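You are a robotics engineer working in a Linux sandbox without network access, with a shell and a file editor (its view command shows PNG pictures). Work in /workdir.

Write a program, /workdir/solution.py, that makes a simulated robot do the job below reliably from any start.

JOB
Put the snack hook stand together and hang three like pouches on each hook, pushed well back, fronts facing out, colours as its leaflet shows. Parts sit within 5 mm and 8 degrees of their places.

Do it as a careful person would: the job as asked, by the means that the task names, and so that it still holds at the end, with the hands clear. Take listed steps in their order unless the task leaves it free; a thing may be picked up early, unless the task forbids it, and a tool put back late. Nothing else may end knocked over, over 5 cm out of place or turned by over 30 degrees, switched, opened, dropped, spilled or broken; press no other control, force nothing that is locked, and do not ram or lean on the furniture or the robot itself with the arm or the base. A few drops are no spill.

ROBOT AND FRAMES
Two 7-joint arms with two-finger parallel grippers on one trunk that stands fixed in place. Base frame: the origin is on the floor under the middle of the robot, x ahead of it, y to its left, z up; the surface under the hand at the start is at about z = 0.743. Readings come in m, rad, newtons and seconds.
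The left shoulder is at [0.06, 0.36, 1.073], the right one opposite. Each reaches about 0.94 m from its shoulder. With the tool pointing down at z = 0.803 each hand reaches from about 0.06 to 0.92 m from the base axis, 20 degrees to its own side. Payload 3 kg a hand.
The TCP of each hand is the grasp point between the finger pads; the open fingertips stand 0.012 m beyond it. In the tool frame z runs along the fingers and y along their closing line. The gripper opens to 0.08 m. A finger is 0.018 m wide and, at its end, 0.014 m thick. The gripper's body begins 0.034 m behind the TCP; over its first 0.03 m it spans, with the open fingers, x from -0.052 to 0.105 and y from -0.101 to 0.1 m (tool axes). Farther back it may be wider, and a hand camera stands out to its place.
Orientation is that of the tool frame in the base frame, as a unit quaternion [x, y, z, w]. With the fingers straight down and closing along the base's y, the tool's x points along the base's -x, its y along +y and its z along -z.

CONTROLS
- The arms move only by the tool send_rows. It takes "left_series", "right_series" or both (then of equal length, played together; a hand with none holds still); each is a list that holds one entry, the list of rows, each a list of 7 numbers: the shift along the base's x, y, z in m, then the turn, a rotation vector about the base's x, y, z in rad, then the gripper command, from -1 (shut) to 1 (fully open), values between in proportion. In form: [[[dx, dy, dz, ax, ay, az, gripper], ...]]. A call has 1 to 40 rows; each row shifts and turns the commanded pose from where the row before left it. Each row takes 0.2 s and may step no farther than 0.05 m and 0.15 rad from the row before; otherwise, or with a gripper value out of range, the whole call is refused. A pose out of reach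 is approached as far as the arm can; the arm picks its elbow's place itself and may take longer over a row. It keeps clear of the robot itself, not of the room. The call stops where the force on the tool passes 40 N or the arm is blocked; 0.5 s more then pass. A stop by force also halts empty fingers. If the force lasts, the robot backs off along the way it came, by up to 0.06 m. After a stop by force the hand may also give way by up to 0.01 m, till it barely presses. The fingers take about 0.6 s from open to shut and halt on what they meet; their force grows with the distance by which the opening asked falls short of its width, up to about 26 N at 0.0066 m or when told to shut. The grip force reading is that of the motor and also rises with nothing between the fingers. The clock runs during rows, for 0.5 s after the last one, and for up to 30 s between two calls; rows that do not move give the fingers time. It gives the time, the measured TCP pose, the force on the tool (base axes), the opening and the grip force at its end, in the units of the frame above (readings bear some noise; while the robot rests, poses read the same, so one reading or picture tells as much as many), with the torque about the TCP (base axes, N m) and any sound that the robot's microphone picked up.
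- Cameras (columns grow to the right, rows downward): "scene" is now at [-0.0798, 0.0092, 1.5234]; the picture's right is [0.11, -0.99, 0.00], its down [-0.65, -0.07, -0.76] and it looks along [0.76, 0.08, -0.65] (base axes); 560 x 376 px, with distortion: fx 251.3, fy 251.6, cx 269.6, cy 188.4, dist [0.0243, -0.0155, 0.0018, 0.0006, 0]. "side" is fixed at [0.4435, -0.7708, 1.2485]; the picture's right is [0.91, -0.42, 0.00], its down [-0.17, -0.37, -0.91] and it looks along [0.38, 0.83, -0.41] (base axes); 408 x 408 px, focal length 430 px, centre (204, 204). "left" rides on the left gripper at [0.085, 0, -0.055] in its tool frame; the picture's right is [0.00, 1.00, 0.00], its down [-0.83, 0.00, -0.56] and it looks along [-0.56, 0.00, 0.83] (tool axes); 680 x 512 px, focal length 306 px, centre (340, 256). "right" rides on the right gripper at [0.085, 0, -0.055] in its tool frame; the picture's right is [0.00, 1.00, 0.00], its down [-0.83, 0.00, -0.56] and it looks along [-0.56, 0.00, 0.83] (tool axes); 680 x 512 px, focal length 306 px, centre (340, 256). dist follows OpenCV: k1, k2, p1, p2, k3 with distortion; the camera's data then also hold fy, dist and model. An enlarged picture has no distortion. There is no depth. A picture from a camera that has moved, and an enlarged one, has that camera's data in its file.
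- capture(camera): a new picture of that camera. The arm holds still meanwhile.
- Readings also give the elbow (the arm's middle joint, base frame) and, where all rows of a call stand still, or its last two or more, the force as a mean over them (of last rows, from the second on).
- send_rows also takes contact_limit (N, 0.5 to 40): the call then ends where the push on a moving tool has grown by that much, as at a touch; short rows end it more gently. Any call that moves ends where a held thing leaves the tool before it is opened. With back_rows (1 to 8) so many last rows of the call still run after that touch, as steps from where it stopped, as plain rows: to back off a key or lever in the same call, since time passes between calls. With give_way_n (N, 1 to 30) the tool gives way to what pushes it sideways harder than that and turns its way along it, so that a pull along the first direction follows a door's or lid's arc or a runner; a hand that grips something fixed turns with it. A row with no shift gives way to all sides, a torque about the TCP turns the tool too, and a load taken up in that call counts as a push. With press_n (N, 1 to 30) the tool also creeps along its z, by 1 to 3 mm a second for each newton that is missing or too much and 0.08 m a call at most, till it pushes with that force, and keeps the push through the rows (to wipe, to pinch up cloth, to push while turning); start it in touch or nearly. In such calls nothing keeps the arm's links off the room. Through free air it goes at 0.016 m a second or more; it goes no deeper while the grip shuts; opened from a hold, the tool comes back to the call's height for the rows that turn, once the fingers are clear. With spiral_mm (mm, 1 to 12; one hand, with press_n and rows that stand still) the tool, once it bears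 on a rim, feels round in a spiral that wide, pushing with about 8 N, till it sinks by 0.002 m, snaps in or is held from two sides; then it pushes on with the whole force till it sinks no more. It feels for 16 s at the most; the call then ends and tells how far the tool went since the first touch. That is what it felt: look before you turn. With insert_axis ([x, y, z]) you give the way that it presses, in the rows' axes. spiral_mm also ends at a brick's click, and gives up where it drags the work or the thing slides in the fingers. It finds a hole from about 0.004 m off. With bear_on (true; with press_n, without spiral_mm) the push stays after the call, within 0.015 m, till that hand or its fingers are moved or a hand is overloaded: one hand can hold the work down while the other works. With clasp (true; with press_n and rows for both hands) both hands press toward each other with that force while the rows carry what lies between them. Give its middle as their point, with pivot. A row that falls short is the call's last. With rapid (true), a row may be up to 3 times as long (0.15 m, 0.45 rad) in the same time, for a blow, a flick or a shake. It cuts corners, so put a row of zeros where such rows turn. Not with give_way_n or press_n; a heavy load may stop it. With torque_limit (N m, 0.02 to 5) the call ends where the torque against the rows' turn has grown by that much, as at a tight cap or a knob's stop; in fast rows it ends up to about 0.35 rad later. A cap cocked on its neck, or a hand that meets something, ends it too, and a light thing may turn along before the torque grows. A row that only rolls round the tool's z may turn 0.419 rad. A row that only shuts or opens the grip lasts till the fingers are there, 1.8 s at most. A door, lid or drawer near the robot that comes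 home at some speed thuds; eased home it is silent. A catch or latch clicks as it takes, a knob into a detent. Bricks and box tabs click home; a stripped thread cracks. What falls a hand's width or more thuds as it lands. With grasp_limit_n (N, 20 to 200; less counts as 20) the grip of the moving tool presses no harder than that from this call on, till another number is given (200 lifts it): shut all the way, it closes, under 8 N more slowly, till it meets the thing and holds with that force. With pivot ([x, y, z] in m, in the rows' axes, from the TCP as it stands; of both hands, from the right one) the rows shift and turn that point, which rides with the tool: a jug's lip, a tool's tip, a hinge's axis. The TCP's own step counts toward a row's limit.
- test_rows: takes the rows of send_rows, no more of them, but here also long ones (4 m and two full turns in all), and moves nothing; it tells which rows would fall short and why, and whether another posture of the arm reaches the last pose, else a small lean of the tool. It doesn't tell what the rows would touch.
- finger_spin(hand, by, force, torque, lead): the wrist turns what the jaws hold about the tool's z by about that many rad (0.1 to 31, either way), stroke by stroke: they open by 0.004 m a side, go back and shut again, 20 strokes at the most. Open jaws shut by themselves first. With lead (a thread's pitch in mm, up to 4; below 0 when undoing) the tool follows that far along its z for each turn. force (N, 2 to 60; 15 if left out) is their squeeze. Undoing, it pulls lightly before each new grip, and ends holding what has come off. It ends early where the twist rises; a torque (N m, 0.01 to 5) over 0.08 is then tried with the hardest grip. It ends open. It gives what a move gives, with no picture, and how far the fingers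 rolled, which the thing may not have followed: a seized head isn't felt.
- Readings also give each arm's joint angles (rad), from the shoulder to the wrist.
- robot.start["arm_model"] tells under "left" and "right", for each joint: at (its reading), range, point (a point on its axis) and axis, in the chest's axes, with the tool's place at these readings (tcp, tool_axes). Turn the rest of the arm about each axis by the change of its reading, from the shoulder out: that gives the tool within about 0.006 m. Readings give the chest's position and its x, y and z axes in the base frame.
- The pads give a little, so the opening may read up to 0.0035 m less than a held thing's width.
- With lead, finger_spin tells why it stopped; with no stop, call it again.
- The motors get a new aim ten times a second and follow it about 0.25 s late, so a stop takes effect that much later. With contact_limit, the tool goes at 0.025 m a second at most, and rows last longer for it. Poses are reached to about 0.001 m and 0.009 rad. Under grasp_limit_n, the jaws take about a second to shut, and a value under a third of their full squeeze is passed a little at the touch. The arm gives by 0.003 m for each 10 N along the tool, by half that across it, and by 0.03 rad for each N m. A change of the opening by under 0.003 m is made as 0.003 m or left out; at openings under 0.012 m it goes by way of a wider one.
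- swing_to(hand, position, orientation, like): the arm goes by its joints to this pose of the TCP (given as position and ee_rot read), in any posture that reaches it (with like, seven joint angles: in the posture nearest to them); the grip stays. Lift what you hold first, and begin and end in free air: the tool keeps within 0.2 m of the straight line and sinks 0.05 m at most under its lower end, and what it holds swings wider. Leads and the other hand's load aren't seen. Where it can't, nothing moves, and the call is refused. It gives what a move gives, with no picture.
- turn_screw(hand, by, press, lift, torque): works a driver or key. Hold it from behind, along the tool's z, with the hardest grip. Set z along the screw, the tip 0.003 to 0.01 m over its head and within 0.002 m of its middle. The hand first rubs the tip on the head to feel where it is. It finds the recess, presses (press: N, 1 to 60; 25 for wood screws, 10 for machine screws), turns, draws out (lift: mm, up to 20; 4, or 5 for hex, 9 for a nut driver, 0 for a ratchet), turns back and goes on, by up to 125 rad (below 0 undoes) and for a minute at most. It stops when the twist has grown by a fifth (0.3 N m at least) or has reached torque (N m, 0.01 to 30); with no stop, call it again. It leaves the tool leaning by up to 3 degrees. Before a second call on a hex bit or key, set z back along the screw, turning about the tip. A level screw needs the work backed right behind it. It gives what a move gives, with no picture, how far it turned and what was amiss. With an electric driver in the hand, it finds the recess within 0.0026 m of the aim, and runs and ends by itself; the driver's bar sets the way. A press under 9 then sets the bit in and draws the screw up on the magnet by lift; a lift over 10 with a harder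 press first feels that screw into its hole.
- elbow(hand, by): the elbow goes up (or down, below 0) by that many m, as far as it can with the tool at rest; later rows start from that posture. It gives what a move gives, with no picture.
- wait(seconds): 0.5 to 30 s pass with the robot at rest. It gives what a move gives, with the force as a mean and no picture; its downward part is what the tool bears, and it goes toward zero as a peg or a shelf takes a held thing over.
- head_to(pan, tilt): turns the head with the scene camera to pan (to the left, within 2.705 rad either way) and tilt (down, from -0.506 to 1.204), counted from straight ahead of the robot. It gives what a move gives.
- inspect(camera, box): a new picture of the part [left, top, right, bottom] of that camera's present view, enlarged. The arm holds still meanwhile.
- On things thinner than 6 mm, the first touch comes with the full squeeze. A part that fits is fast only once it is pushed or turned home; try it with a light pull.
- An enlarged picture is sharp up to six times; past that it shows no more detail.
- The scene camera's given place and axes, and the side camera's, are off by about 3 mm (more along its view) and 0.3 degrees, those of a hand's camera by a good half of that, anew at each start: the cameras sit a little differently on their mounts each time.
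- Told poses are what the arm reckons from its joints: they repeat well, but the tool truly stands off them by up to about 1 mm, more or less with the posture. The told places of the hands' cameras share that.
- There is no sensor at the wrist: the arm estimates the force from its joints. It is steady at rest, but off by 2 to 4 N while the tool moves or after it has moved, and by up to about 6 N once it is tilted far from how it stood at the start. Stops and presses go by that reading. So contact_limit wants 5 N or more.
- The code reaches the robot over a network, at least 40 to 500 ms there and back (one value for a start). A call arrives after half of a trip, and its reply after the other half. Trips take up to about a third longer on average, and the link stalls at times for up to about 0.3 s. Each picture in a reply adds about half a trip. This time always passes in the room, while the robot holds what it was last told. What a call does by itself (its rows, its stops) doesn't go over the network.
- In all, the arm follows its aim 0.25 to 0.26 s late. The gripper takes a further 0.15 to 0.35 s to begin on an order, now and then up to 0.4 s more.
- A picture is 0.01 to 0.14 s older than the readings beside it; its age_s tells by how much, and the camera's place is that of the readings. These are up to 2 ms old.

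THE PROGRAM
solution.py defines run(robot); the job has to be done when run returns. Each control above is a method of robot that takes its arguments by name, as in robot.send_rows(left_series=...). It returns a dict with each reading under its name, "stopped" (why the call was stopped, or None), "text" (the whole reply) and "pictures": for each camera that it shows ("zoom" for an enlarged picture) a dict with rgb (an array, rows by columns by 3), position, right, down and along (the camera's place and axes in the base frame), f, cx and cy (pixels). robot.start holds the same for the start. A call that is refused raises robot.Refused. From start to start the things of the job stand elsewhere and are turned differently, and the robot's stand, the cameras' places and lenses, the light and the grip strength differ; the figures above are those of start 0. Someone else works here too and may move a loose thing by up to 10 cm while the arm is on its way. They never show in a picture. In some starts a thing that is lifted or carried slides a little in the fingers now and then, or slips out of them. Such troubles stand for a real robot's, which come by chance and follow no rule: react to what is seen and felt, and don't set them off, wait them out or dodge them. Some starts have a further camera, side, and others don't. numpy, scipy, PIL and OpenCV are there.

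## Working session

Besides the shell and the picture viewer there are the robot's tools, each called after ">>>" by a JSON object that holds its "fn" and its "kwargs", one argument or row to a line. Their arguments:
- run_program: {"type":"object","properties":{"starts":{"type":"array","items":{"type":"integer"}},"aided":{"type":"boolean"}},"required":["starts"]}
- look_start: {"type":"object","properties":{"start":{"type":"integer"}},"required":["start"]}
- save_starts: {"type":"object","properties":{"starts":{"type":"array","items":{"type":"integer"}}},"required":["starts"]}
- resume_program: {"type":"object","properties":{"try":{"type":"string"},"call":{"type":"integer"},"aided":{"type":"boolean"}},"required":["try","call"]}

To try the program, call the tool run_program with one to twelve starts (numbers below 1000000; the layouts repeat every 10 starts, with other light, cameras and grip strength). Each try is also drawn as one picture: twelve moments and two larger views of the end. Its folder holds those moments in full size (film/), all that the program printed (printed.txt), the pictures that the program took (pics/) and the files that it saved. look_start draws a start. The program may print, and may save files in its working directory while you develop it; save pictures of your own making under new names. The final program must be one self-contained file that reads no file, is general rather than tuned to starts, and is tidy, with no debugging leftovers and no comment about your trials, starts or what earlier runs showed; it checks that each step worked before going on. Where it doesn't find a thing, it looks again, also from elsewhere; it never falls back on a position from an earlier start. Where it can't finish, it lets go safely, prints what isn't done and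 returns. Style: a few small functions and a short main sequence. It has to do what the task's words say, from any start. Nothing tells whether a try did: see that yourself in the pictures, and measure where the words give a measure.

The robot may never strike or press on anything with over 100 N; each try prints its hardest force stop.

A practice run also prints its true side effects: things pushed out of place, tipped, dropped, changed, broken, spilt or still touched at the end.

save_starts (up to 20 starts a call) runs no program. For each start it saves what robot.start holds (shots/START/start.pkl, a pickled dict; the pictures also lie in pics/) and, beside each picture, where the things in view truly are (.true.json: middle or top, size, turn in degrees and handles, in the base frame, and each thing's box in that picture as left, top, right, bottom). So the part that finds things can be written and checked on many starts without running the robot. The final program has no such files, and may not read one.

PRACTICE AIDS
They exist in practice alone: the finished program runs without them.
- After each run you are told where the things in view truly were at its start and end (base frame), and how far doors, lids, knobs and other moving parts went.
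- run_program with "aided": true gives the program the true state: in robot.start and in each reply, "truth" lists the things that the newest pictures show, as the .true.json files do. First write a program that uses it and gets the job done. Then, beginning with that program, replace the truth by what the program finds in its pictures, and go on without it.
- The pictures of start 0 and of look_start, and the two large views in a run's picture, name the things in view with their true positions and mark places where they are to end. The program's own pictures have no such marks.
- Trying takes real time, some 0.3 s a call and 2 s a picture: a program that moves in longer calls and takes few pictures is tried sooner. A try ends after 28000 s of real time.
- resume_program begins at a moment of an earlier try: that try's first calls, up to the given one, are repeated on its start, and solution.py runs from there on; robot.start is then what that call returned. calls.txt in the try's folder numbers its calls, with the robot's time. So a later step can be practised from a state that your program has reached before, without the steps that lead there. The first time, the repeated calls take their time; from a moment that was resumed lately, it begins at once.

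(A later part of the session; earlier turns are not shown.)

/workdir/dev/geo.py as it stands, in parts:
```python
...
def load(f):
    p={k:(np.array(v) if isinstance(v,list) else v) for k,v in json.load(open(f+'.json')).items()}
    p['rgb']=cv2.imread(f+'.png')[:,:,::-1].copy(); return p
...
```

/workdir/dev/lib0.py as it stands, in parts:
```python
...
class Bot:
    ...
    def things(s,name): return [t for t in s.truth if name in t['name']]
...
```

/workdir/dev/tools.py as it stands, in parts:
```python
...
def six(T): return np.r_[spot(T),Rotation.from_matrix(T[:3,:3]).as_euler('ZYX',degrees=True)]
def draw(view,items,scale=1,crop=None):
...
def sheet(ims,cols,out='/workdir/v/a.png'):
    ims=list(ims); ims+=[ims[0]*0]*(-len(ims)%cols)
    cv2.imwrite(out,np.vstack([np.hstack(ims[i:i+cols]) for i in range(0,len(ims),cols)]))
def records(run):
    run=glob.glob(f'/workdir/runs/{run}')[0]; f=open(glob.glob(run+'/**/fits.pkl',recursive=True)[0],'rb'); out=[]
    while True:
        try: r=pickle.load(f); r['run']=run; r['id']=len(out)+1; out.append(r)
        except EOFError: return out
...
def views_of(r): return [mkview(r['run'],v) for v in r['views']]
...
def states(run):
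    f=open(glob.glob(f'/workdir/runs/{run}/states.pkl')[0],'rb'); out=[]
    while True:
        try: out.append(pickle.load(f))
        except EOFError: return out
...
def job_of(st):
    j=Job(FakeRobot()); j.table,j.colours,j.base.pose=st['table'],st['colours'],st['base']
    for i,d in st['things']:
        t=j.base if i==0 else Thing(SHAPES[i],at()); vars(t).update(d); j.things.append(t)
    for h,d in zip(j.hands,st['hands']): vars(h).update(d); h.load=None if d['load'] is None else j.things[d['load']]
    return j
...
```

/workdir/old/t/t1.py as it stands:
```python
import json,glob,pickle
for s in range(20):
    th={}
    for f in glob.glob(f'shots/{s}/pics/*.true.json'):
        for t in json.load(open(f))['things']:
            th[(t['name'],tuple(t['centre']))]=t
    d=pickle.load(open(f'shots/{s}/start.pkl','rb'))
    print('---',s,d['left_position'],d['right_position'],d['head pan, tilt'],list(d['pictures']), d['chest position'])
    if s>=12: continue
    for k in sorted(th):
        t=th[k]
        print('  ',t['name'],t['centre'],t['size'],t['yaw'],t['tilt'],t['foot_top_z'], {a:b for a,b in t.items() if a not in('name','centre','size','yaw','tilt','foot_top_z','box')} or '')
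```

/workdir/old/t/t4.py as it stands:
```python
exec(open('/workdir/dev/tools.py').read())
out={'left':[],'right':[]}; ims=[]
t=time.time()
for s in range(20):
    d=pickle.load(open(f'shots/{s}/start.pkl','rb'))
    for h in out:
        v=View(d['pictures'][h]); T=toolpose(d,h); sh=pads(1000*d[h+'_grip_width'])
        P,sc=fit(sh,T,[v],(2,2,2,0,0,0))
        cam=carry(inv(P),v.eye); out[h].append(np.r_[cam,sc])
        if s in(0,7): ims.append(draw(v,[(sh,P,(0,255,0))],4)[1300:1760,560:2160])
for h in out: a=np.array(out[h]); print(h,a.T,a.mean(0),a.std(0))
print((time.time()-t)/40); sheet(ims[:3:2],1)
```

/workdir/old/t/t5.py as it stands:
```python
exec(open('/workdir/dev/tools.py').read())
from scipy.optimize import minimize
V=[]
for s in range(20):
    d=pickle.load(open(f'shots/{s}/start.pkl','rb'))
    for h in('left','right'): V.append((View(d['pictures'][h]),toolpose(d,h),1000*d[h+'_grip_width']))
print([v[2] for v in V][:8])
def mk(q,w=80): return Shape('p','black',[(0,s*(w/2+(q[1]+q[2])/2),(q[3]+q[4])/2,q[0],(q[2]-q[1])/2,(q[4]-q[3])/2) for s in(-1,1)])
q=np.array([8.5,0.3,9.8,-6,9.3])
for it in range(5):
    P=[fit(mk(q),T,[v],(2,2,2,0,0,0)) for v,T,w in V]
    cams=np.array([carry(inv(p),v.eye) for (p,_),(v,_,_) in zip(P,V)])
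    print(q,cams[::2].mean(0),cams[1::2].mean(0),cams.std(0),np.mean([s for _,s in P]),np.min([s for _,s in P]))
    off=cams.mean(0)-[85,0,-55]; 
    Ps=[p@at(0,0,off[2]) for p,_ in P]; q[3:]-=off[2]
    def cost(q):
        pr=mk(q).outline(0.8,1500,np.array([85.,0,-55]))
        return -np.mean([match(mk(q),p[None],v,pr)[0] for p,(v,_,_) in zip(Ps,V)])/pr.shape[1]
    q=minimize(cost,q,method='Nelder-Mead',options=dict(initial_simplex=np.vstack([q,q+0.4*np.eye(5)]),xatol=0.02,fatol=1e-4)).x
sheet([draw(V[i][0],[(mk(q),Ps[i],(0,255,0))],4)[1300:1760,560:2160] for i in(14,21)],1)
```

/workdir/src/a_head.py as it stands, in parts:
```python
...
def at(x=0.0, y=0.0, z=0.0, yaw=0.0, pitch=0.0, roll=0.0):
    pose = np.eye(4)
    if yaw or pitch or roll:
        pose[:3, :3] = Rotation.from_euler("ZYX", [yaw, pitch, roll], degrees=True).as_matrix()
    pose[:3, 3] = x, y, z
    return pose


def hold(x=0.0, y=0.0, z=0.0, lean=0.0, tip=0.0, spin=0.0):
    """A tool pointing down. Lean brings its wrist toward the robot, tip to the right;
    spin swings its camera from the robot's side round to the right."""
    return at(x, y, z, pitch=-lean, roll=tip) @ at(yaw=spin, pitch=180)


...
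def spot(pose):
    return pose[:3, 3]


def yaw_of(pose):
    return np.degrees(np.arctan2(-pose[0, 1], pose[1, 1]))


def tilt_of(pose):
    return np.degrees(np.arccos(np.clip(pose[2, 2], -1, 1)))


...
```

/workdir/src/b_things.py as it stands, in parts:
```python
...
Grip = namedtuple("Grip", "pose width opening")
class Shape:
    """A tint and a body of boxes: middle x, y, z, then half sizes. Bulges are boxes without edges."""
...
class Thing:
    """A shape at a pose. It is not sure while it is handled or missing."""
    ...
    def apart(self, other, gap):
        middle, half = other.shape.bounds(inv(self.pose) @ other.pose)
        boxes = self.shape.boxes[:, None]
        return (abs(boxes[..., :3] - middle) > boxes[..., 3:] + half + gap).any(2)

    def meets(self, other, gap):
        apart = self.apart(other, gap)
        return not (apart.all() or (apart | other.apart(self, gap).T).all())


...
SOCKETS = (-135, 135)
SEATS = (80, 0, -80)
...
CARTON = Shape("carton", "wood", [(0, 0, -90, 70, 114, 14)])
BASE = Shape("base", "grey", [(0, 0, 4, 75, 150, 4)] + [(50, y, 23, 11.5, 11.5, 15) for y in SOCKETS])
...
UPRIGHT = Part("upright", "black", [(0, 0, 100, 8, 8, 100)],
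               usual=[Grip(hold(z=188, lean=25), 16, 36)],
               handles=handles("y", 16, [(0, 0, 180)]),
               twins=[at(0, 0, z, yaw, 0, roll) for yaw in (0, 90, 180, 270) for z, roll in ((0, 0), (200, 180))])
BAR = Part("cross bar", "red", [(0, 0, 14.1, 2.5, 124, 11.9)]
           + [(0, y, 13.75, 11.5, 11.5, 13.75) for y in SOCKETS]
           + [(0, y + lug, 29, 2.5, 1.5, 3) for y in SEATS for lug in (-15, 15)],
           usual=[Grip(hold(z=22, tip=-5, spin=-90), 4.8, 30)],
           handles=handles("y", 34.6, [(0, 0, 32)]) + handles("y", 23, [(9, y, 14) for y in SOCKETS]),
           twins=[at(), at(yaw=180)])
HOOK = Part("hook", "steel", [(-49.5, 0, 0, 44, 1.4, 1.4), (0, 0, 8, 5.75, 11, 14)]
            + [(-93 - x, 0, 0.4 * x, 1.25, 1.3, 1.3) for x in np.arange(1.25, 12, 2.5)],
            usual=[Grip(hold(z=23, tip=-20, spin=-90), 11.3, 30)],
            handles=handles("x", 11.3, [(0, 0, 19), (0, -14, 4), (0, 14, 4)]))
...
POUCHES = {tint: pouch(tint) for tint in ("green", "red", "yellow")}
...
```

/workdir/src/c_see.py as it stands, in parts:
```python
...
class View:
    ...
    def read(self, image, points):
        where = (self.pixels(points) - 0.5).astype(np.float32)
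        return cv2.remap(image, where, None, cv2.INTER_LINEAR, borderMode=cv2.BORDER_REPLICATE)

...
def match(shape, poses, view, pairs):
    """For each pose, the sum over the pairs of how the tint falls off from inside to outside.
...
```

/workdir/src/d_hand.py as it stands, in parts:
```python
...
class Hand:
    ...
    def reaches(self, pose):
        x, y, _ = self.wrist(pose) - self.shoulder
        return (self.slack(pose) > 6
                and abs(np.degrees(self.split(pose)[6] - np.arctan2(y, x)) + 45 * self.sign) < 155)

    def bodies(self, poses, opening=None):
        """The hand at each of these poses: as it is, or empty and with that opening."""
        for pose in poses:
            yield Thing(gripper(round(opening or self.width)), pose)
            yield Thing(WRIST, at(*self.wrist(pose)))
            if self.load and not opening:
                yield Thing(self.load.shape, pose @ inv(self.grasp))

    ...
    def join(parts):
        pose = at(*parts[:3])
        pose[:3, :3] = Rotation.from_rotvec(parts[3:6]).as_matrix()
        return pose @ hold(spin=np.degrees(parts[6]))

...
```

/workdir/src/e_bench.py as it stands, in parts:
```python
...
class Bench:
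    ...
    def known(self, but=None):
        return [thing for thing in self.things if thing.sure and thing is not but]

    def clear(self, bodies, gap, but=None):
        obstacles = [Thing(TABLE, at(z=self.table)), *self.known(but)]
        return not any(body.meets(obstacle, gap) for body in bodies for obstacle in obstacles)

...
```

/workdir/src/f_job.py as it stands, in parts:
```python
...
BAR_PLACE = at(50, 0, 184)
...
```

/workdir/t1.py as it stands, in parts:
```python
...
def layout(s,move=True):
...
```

```bash
cd /workdir && sed -i '3d' t4.py && python -c "
import pickle,re
print(re.findall(r\"'range': [^]]*\",str(pickle.load(open('shots/0/start.pkl','rb'))['arm_model']['right'])))"; python t4.py
```

```text
["'range': [[-2.86234, 2.86234"]
-40 0 upr [680, 708, 728] bar [704, 732, 746] hook [688, 706, 720] pouch [822, 836] push 740
0 0 upr [714, 740, 760] bar [724, 748, 762] hook [710, 728, 738] pouch [802, 820] push 768
40 0 upr [744, 770, 788] bar [742, 762, 774] hook [730, 746, 754] pouch [780, 800] push 794
80 0 upr [770, 794, 814] bar [756, 774, 784] hook [748, 760, 768] pouch [756, 778] push 816
130 0 upr [798, 822, 840] bar [772, 786, 794] hook [766, 776, 782] pouch [720, 746] push 838
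0 -8 upr [736, 764, 784] bar [718, 736, 744] hook [708, 722, 730] pouch [800, 822] push 784
130 8 upr [778, 800, 818] bar [778, 798, 810] hook [766, 780, 790] pouch [724, 744] push 824
0 [741. 129.  -1.] 73. far 63x goals [(0, '90x'), (30, '90x'), (60, '91x'), (90, '93.'), (120, '94.'), (150, '63.')]
1 [783.  34.  -3.] 84. far 12. goals [(0, '95.'), (30, '97.'), (60, '36x'), (90, '35x'), (120, '04x'), (150, '03x')]
2 [719.  16.   1.] 98. far 76. goals [(0, '99.'), (30, '47.'), (60, '16x'), (90, '45x'), (120, '04x'), (150, '63x')]
3 [815. 141.   8.] 70. far 60x goals [(0, '90x'), (30, '90x'), (60, '90x'), (90, '90x'), (120, '40.'), (150, '02.')]
4 [808. 138.   0.] 90. far 50. goals [(0, '90x'), (30, '90x'), (60, '90x'), (90, '90x'), (120, '90.'), (150, '81.')]
5 [751. 128.   6.] 87. far 73x goals [(0, '90x'), (30, '90x'), (60, '92.'), (90, '92.'), (120, '94.'), (150, '03x')]
6 [772.  27.  -2.] 96. far 62. goals [(0, '99.'), (30, '97.'), (60, '46.'), (90, '05x'), (120, '04x'), (150, '33x')]
7 [713.  61.  17.] 19. far 25. goals [(0, '92.'), (30, '94.'), (60, '86.'), (90, '05x'), (120, '04x'), (150, '03x')]
8 [793. -21.   8.] 40. far 30. goals [(0, '89.'), (30, '07.'), (60, '06x'), (90, '05x'), (120, '04x'), (150, '03x')]
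9 [781.   2.  -8.] 85. far 36. goals [(0, '99.'), (30, '67.'), (60, '36x'), (90, '65x'), (120, '34x'), (150, '33x')]
```

```bash
cd /workdir && cat > t4.py <<'E'
exec(open('t1.py').read())
UPRIGHT.usual[0]=Grip(hold(z=188,lean=35),16,36); BAR.usual[0]=Grip(hold(z=22,tip=-20,spin=-90),4.8,30); HOOK.usual[0]=Grip(hold(z=23,tip=-28,spin=-90),11.3,30)
CARTON.boxes[0,3:5]=84,112
def slack(j,base):
    return min(j.left.slack(base @ at(50, SOCKETS[0], 8) @ UPRIGHT.usual[0].pose), j.left.slack(base @ BAR_PLACE @ BAR.usual[0].pose), j.left.slack(base @ BAR_PLACE @ at(0, SEATS[2], 8) @ HOOK.usual[0].pose), j.right.slack(base @ at(-32, SEATS[0], 182) @ POUCHES["red"].usual[0].pose))
def plan(j):
    b=j.base.pose
    merit=lambda p: min(slack(j,p),12)*10+min(p[0,3],750)-abs(yaw_of(p))-norm(spot(p-b))/10
    goals=sorted((at(x,y,j.table,yaw) for x,y,yaw in product(range(680,820,10),range(-40,170,10),(-8,0,8))),key=merit,reverse=True)
    free=lambda h,c,p: h.reaches(p@c) and j.clear(h.bodies([at(z=3)@p@c],80),3,j.base)
    C=[[c for tip,x,sk in product((0,8,16),(-15,-60,-105),(0,-6,-12,8)) if free(h,c:=at(x+47,162*h.sign,1.5,sk*h.sign,roll=tip*h.sign)@hold(-47,0,12,spin=90*h.sign),b)] for h in j.hands]
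    for g in goals:
        if merit(g)<merit(b)+15: return
        way=[at(*spot(b+(g-b)*k),yaw_of(b+(g-b)*k)) for k in(1,.75,.5,.25)]
        if j.clear([Thing(BASE,at(z=9)@g)],8,j.base) and j.clear([Thing(BASE,at(z=3)@p) for p in way],2,j.base):
            cs=[next((c for c in cc if all(free(h,c,p) for p in way)),None) for h,cc in zip(j.hands,C)]
            if all(c is not None for c in cs): return g,cs
rng=np.random.default_rng(0)
for s in range(10):
    j=layout(s,False); b0=j.base.pose; print(s,end=' ')
    for k in range(5):
        while k:
            a=rng.uniform(0,6.28); d=rng.uniform(50,100); j.base.pose=at(d*np.cos(a),d*np.sin(a))@b0
            if j.clear([Thing(BASE,at(z=6)@j.base.pose)],5,j.base): break
        print(tuple(six(j.base.pose)[:2].round().astype(int).tolist()),end='')
        for _ in range(3):
            r=plan(j)
            if not r: break
            j.base.pose=r[0]; print('>%d,%d,%d t%s'%(*six(r[0])[[0,1,3]],[round(180-tilt_of(c)) for c in r[1]]),end='')
            if slack(j,r[0])>10: break
        print(' XX'*bool(slack(j,j.base.pose)<10),end='  ')
    print()
E
time python t4.py
```

```text
0 (741, 129)>750,80,0 t[0, 0]  (700, 81)>750,80,0 t[0, 0]  (673, 75)>750,80,0 t[0, 0]  (648, 103)>730,100,0 t[0, 0]  (761, 83)>750,80,0 t[0, 0]  
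1 (783, 34)>740,40,0 t[0, 0]  (815, -6) XX  (838, 44)>730,40,-8 t[0, 0]  (731, -12)>740,40,0 t[0, 0]  (882, 32) XX  
2 (719, 16)  (686, -60)>730,20,0 t[0, 0]  (693, -48)>730,20,0 t[0, 0]  (654, 6)>730,20,0 t[0, 0]  (625, 25)>730,20,0 t[0, 0]  
3 (815, 141) XX  (755, 112) XX  (827, 221) XX  (785, 190) XX  (821, 193)>720,120,0 t[8, 8]  
4 (808, 138) XX  (759, 172) XX  (717, 174)>690,160,0 t[0, 0]  (737, 138) XX  (877, 115) XX  
5 (751, 128)>740,100,0 t[0, 0]  (754, 53) XX  (663, 112)>740,100,0 t[0, 0]  (839, 84) XX  (821, 70) XX  
6 (772, 27)>750,60,0 t[8, 0]  (711, 35)>750,60,0 t[8, 0]  (682, 61)>750,60,8 t[0, 0]  (856, 49)>740,50,0 t[0, 0]  (733, -7)>750,60,0 t[8, 0]  
7 (713, 61)>750,60,8 t[0, 0]  (703, 11) XX  (761, 38)>750,50,8 t[0, 0]  (742, 16) XX  (789, 44)>750,50,8 t[0, 8]  
8 (793, -21) XX  (839, 24)>720,10,0 t[0, 0]  (859, -39) XX  (718, -47)>720,0,0 t[0, 8]  (881, 3) XX  
9 (781, 2)>730,20,0 t[0, 0]  (849, 6)>730,20,0 t[0, 0]  (834, -18)>730,20,0 t[0, 0]  (816, -38)>730,20,0 t[0, 0]  (682, 9)>730,20,0 t[0, 0]  
real	0m37.566s
user	0m37.712s
sys	0m0.028s
```

```bash
cd /workdir && python -c "
import pickle
print(pickle.load(open('shots/0/start.pkl','rb'))['arm_model']['right']['range'])"; sed -n '1,/^rng=/p' t4.py > t5.py; cat >> t5.py <<'E'
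for s in(3,4,8):
  j=layout(s,False); b=j.base.pose; h=j.right
  for p in (b,at(-80)@b):
    print(s,end=' ')
    for tip,x,sk in product((8,16),(-60,-105),(0,-12)):
        c=at(x+47,162*h.sign,1.5,sk*h.sign,roll=tip*h.sign)@hold(-47,0,12,spin=90*h.sign)
        print((tip,x,sk),int(h.slack(p@c)),'' if h.reaches(p@c) else 'J',[t.shape.name[:6]+str(np.nonzero(~(g.apart(t,3)|t.apart(g,3).T).all(1))[0]) for g in h.bodies([at(z=3)@p@c],80) for t in j.known(j.base) if g.meets(t,3)],end='; ')
    print()
E
python t5.py
```

```text
[[-2.86234, 2.86234], [-1.72788, 1.72788], [-2.86234, 2.86234], [0.10472, 3.03687], [-2.86234, 2.86234], [-0.57596, 3.12414], [-3.64774, 2.07694]]
3 (8, -60, 0) -2 J ['green [5]']; (8, -60, -12) 5 J ['carton[0 1]', 'green [4 5]', 'red po[1 4]']; (8, -105, 0) 39  ['green [5]', 'red po[5]']; (8, -105, -12) 47  ['green [4 5]', 'red po[4 5]', 'yellow[4]']; (16, -60, 0) -13 J ['green [5]']; (16, -60, -12) 0 J ['carton[0 1]', 'green [4 5]', 'red po[4]']; (16, -105, 0) 28 J ['green [5]', 'red po[5]']; (16, -105, -12) 42  ['green [5]', 'red po[5]']; 
3 (8, -60, 0) 66 J ['red po[5]']; (8, -60, -12) 75  ['red po[5]']; (8, -105, 0) 107 J []; (8, -105, -12) 116  ['yellow[5]']; (16, -60, 0) 54 J []; (16, -60, -12) 69  ['red po[5]']; (16, -105, 0) 95 J []; (16, -105, -12) 109  []; 
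4 (8, -60, 0) 18 J ['green [5]']; (8, -60, -12) 27  ['green [5]', 'yellow[4]']; (8, -105, 0) 57 J ['red po[5]']; (8, -105, -12) 66  ['red po[5]']; (16, -60, 0) 3 J []; (16, -60, -12) 18  ['green [5]']; (16, -105, 0) 41 J []; (16, -105, -12) 56  ['red po[5]']; 
4 (8, -60, 0) 87 J ['yellow[5]']; (8, -60, -12) 96  ['red po[5]', 'yellow[5]']; (8, -105, 0) 124 J []; (8, -105, -12) 134 J ['yellow[5]']; (16, -60, 0) 70 J []; (16, -60, -12) 86 J ['red po[5]', 'yellow[5]']; (16, -105, 0) 107 J []; (16, -105, -12) 122 J ['yellow[5]']; 
8 (8, -60, 0) 77  ['red po[5]']; (8, -60, -12) 83  ['carton[0 1]', 'green [5]', 'red po[4 5]', 'yellow[4]']; (8, -105, 0) 121  ['red po[5]', 'yellow[5]']; (8, -105, -12) 127  ['red po[5]', 'yellow[4 5]']; (16, -60, 0) 71  ['red po[5]']; (16, -60, -12) 84  ['carton[0 1]', 'green [5]', 'red po[4 5]', 'yellow[4]']; (16, -105, 0) 115  ['red po[5]', 'yellow[5]']; (16, -105, -12) 127  ['red po[5]']; 
8 (8, -60, 0) 152  []; (8, -60, -12) 158  ['yellow[5]']; (8, -105, 0) 196  []; (8, -105, -12) 202  []; (16, -60, 0) 146  []; (16, -60, -12) 158  ['yellow[5]']; (16, -105, 0) 189  []; (16, -105, -12) 201  []; 
```

```bash
cd /workdir && python - <<'E'
exec(open('/workdir/dev/tools.py').read())
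ims=[]
r=records('029_start41')[111]; j=job_of(states('029_start41')[-3]); c=j.things[1].pose
for v in views_of(r)+views_of(records('029_start41')[112])[:1]:
    v.screens=v.screens[:1]; ims.append(draw(v,[(Shape('c','wood',[(0,0,-90,85,113,14)]),c,(0,255,0)),(Shape('c','wood',[(-85,0,-90,1,113,14)]),c,(255,255,0))],2,(560,420)))
sheet(ims,3)
import collections,re
S=collections.defaultdict(list)
for f in glob.glob('runs/0[23][6790]*/printed.txt'):
    if 'runs/020' in f: continue
    for l in open(f):
        m=re.match(r'(FIT|RANK) \d+ (\w+) ([a-z\' ]+?) (?:\d+s )?(-?\d\.\d\d)',l)
        if m and 'OFF' not in l and m[2] not in('register',): S[m[2]+' '+m[3]].append(float(m[4]))
print('; '.join('%s %.2f %.2f %.2f'%(k,*np.percentile(v,(0,10,50))) for k,v in sorted(S.items())))
E
```

```text
calibrate finger pad 0.73 0.74 0.77; draw_base_near base 0.43 0.63 0.71; examine cross bar 0.62 0.73 0.82; examine green pouch 0.00 0.00 0.23; examine hook 0.58 0.72 0.79; examine red pouch 0.00 0.00 0.00; examine upright 0.43 0.62 0.88; examine yellow pouch 0.17 0.21 0.43; find_parts hook 0.70 0.76 0.82; find_parts upright 0.42 0.44 0.82; last_look green pouch 0.33 0.33 0.33; last_look red pouch 0.36 0.38 0.48; last_look yellow pouch 0.32 0.32 0.33; pick cross bar 0.63 0.66 0.76; pick green pouch 0.40 0.45 0.50; pick hook 0.73 0.75 0.83; pick red pouch 0.46 0.48 0.52; pick upright 0.76 0.81 0.90; pick yellow pouch 0.27 0.30 0.45; push_back green pouch 0.47 0.49 0.60; push_back red pouch 0.11 0.21 0.23; push_back yellow pouch 0.11 0.45 0.51; search base 0.36 0.44 0.70; search cross bar 0.76 0.89 0.94; search green pouch 0.59 0.64 0.67; search holder 0.46 0.53 0.59; search hook rest 0.52 0.55 0.58; search red pouch 0.55 0.57 0.67; search yellow pouch 0.53 0.55 0.64; seat cross bar 0.59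 0.67 0.71; seat hook 0.72 0.77 0.82; seat upright 0.64 0.70 0.86; survey base 0.36 0.45 0.70; thread green pouch 0.11 0.57 0.61; thread hook's tip 0.62 0.74 0.87; thread red pouch 0.00 0.18 0.52; thread yellow pouch 0.00 0.00 0.59; track_down cross bar 0.86 0.88 0.92; track_down green pouch 0.15 0.36 0.64; track_down hook 0.77 0.79 0.88; track_down red pouch 0.32 0.42 0.65; track_down upright 0.57 0.59 0.68; track_down yellow pouch 0.49 0.50 0.52
```

View /workdir/v/a.png

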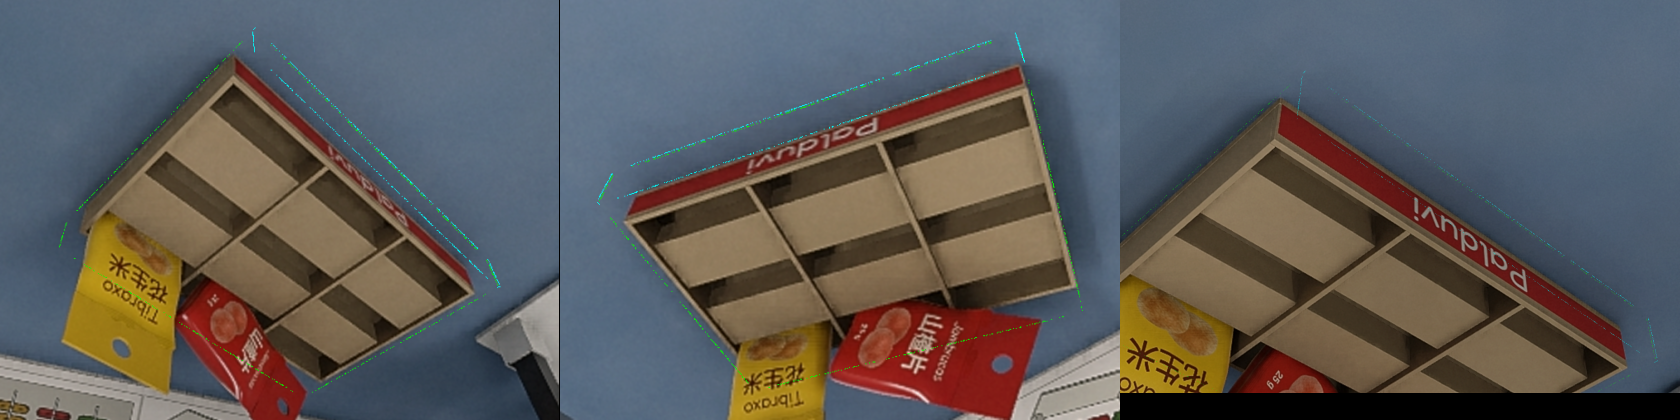

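```bash
cd /workdir && wc -l src/*.py && cat src/a_head.py src/b_things.py
```

```text
   67 src/a_head.py
  134 src/b_things.py
  212 src/c_see.py
  160 src/d_hand.py
  211 src/e_bench.py
  342 src/f_job.py
 1126 total
"""Builds the snack hook stand and hangs three like pouches on each of its hooks.

Lengths are in mm and angles in degrees. A pose is a 4 x 4 matrix in the base frame.
A thing's own x axis points away from the robot, its y to the left and its z up.
"""
from collections import Counter, namedtuple
from functools import cache, partial
from itertools import product

import cv2
import numpy as np
from numpy.linalg import inv, norm
from scipy.spatial.transform import Rotation


class Trouble(Exception):
    """A step did not work."""


# ---------------------------------------------------------------- poses

def at(x=0.0, y=0.0, z=0.0, yaw=0.0, pitch=0.0, roll=0.0):
    pose = np.eye(4)
    if yaw or pitch or roll:
        pose[:3, :3] = Rotation.from_euler("ZYX", [yaw, pitch, roll], degrees=True).as_matrix()
    pose[:3, 3] = x, y, z
    return pose


def hold(x=0.0, y=0.0, z=0.0, lean=0.0, tip=0.0, spin=0.0):
    """A tool pointing down. Lean brings its wrist toward the robot, tip to the right;
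    spin swings its camera from the robot's side round to the right."""
    return at(x, y, z, pitch=-lean, roll=tip) @ at(yaw=spin, pitch=180)


def lookout(point, heading, distance, lean):
    """The tool pose whose camera faces the point from that distance."""
    return at(*point, yaw=heading) @ hold(lean=lean) @ at(0.562 * distance - 85, 0, 55 - 0.827 * distance)


def spot(pose):
    return pose[:3, 3]


def yaw_of(pose):
    return np.degrees(np.arctan2(-pose[0, 1], pose[1, 1]))


def tilt_of(pose):
    return np.degrees(np.arccos(np.clip(pose[2, 2], -1, 1)))


def level(pose):
    return at(*spot(pose), yaw_of(pose))


def carry(pose, points):
    return np.asarray(points) @ pose[:3, :3].T + spot(pose)


def turn_between(start, end):
    return Rotation.from_matrix(end[:3, :3] @ start[:3, :3].T).as_rotvec()


def near(one, other, distance, angle):
    return (norm(spot(one) - spot(other)) <= distance
            and np.degrees(norm(turn_between(one, other))) <= angle)


# ---------------------------------------------------------------- things

Grip = namedtuple("Grip", "pose width opening")


class Shape:
    """A tint and a body of boxes: middle x, y, z, then half sizes. Bulges are boxes without edges."""

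    def __init__(self, name, tint, boxes, hole=0, bulges=()):
        self.name, self.tint, self.hole, self.edged = name, tint, hole, len(boxes)
        self.boxes, self.pivot = np.array([*boxes, *bulges], float), np.zeros(3)

    def outline(self, width, count, eye=None):
        """Pairs of points just inside and outside the edges; given an eye, of the silhouette."""
        rng = np.random.default_rng(0)
        share = self.boxes[:self.edged, 3:].ravel() ** 0.8
        box, axis = np.divmod(rng.choice(share.size, count, p=share / share.sum()), 3)
        middle, half, along = self.boxes[box, :3], self.boxes[box, 3:], np.eye(3)[axis]
        out = rng.choice([-1, 1], (count, 3)) * (1 - along)
        edge = middle + half * (out + along * rng.uniform(-0.9, 0.9, (count, 1)))
        step = width * rng.uniform(0.2, 1, (count, 1))
        pairs = np.array([edge - np.minimum(step, half) * out, edge + step * out])
        if eye is not None:
            pairs = pairs[:, ~self.hides(eye, edge + 0.2 * out, np.inf)]
        if self.hole:
            angle = np.linspace(0, 2 * np.pi, count // 8, endpoint=False)
            ring = np.column_stack([0 * angle, np.cos(angle), np.sin(angle)])
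            step = np.minimum(step[:len(ring)], self.hole)
            pairs = np.hstack([pairs, [ring * (self.hole + step), ring * (self.hole - step)]])
        return pairs

    def hides(self, eye, points, depth):
        """Which rays from the eye through the points meet the body within that depth."""
        rays = (points - eye)[:, None] + 1e-9
        middle, half = (self.boxes[:, :3] - eye) / rays, self.boxes[:, 3:] / abs(rays)
        enter, leave = (middle - half).max(2), (middle + half).min(2)
        return ((enter < leave) & (enter < depth) & (leave > 0)).any(1)

    def bounds(self, pose):
        """Middles and half sizes of the upright boxes that enclose its boxes at that pose."""
        return carry(pose, self.boxes[:, :3]), self.boxes[:, 3:] @ abs(pose[:3, :3]).T


class Part(Shape):
    """A shape that gets picked up: by a usual grip where it stands, by a handle where it has
    fallen. Its first box is the main one, and its twins are the moves that leave it the same."""

    def __init__(self, name, tint, boxes, usual, handles, twins=(at(),), **details):
        super().__init__(name, tint, boxes, **details)
        self.usual, self.handles, self.twins, self.pivot = usual, handles, twins, self.boxes[0, :3]


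class Thing:
    """A shape at a pose. It is not sure while it is handled or missing."""

    def __init__(self, shape, pose):
        self.shape, self.pose, self.home = shape, pose, pose
        self.sure, self.mounted = True, False

    def middle(self):
        return carry(self.pose, self.shape.pivot)

    def twins(self):
        return sorted((self.pose @ twin for twin in self.shape.twins), key=lambda pose: -pose[0, 0])

    def hides(self, eye, points, depth):
        return self.shape.hides(carry(inv(self.pose), eye), carry(inv(self.pose), points), depth)

    def apart(self, other, gap):
        middle, half = other.shape.bounds(inv(self.pose) @ other.pose)
        boxes = self.shape.boxes[:, None]
        return (abs(boxes[..., :3] - middle) > boxes[..., 3:] + half + gap).any(2)

    def meets(self, other, gap):
        apart = self.apart(other, gap)
        return not (apart.all() or (apart | other.apart(self, gap).T).all())


@cache
def gripper(opening):
    fingers = [(0, side * (opening / 2 + y), z, half_x, half_y, half_z) for side in (-1, 1)
               for y, z, half_x, half_y, half_z in ((7, 2.5, 9, 7, 9.5), (18, -21, 11, 10, 14))]
    body = [(0, 0, -70, 21, 102, 36), (-41, 0, -65, 11, 30, 17), (0, 0, -185, 50, 50, 79)]
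    camera = [(91, 0, -67, 17, 16, 17), (50, 0, -80, 30, 16, 10)]
    return Shape("gripper", None, fingers + body + camera)


def pads(opening):
    return Shape("finger pad", "black",
                 [(0.2, side * (opening / 2 + 5), 2.55, 8.85, 4.67, 7.45) for side in (-1, 1)])


def handles(axis, width, points):
    """The grips from all round that close along that axis on one of the points."""
    return [Grip(at(*point, 90 * (axis == "x")) @ hold(lean=lean, spin=spin), width, min(width + 22, 80))
            for point, lean, spin in product(points, range(-180, 180, 9), (0, 180))]


def pouch(tint):
    pinch = hold(0, -18, -4, tip=18, spin=90) @ at(z=-12)
    return Part(tint + " pouch", tint, [(0, 0, -43, 1, 33, 57)], hole=6, bulges=[(0, 0, -62, 9.5, 20, 25)],
                usual=[Grip(at(z=-100, pitch=-lean) @ at(z=100) @ pinch, 1.8, 28) for lean in range(7)],
                handles=handles("y", 66, [(0, 0, -42), (0, 0, -80)])
                + handles("x", 1.8, [(0, -19, -4), (0, 19, -4)]))


SOCKETS = (-135, 135)
SEATS = (80, 0, -80)
TABLE = Shape("table", None, [(800, 0, -50, 2000, 2000, 50)])
WRIST = Shape("wrist", None, [(0, 0, 0, 60, 60, 60)])
HOLDER = Shape("holder", "wood", [(0, 0, 6, 35, 60, 6)] + [(0, y, 24, 14, 14, 12) for y in (-30, 30)])
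REST = Shape("hook rest", "wood", [(-20, 0, 4, 40, 75, 4), (0, 0, 26, 2.5, 75, 19)])
CARTON = Shape("carton", "wood", [(0, 0, -90, 70, 114, 14)])
BASE = Shape("base", "grey", [(0, 0, 4, 75, 150, 4)] + [(50, y, 23, 11.5, 11.5, 15) for y in SOCKETS])
POSTS = Shape("pair of uprights", "black", [(50, y, 123, 8, 8, 85) for y in SOCKETS])
UPRIGHT = Part("upright", "black", [(0, 0, 100, 8, 8, 100)],
               usual=[Grip(hold(z=188, lean=25), 16, 36)],
               handles=handles("y", 16, [(0, 0, 180)]),
               twins=[at(0, 0, z, yaw, 0, roll) for yaw in (0, 90, 180, 270) for z, roll in ((0, 0), (200, 180))])
BAR = Part("cross bar", "red", [(0, 0, 14.1, 2.5, 124, 11.9)]
           + [(0, y, 13.75, 11.5, 11.5, 13.75) for y in SOCKETS]
           + [(0, y + lug, 29, 2.5, 1.5, 3) for y in SEATS for lug in (-15, 15)],
           usual=[Grip(hold(z=22, tip=-5, spin=-90), 4.8, 30)],
           handles=handles("y", 34.6, [(0, 0, 32)]) + handles("y", 23, [(9, y, 14) for y in SOCKETS]),
           twins=[at(), at(yaw=180)])
HOOK = Part("hook", "steel", [(-49.5, 0, 0, 44, 1.4, 1.4), (0, 0, 8, 5.75, 11, 14)]
            + [(-93 - x, 0, 0.4 * x, 1.25, 1.3, 1.3) for x in np.arange(1.25, 12, 2.5)],
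            usual=[Grip(hold(z=23, tip=-20, spin=-90), 11.3, 30)],
            handles=handles("x", 11.3, [(0, 0, 19), (0, -14, 4), (0, 14, 4)]))
TIP = Shape("hook's tip", "steel", [(-75.5, 0, 0, 17.5, 1.4, 1.4), *HOOK.boxes[2:]])
POUCHES = {tint: pouch(tint) for tint in ("green", "red", "yellow")}
HEADERS = {tint: Shape(tint + " pouch", tint, [(0, 0, -4, 1, 33, 18)], hole=6) for tint in POUCHES}
```

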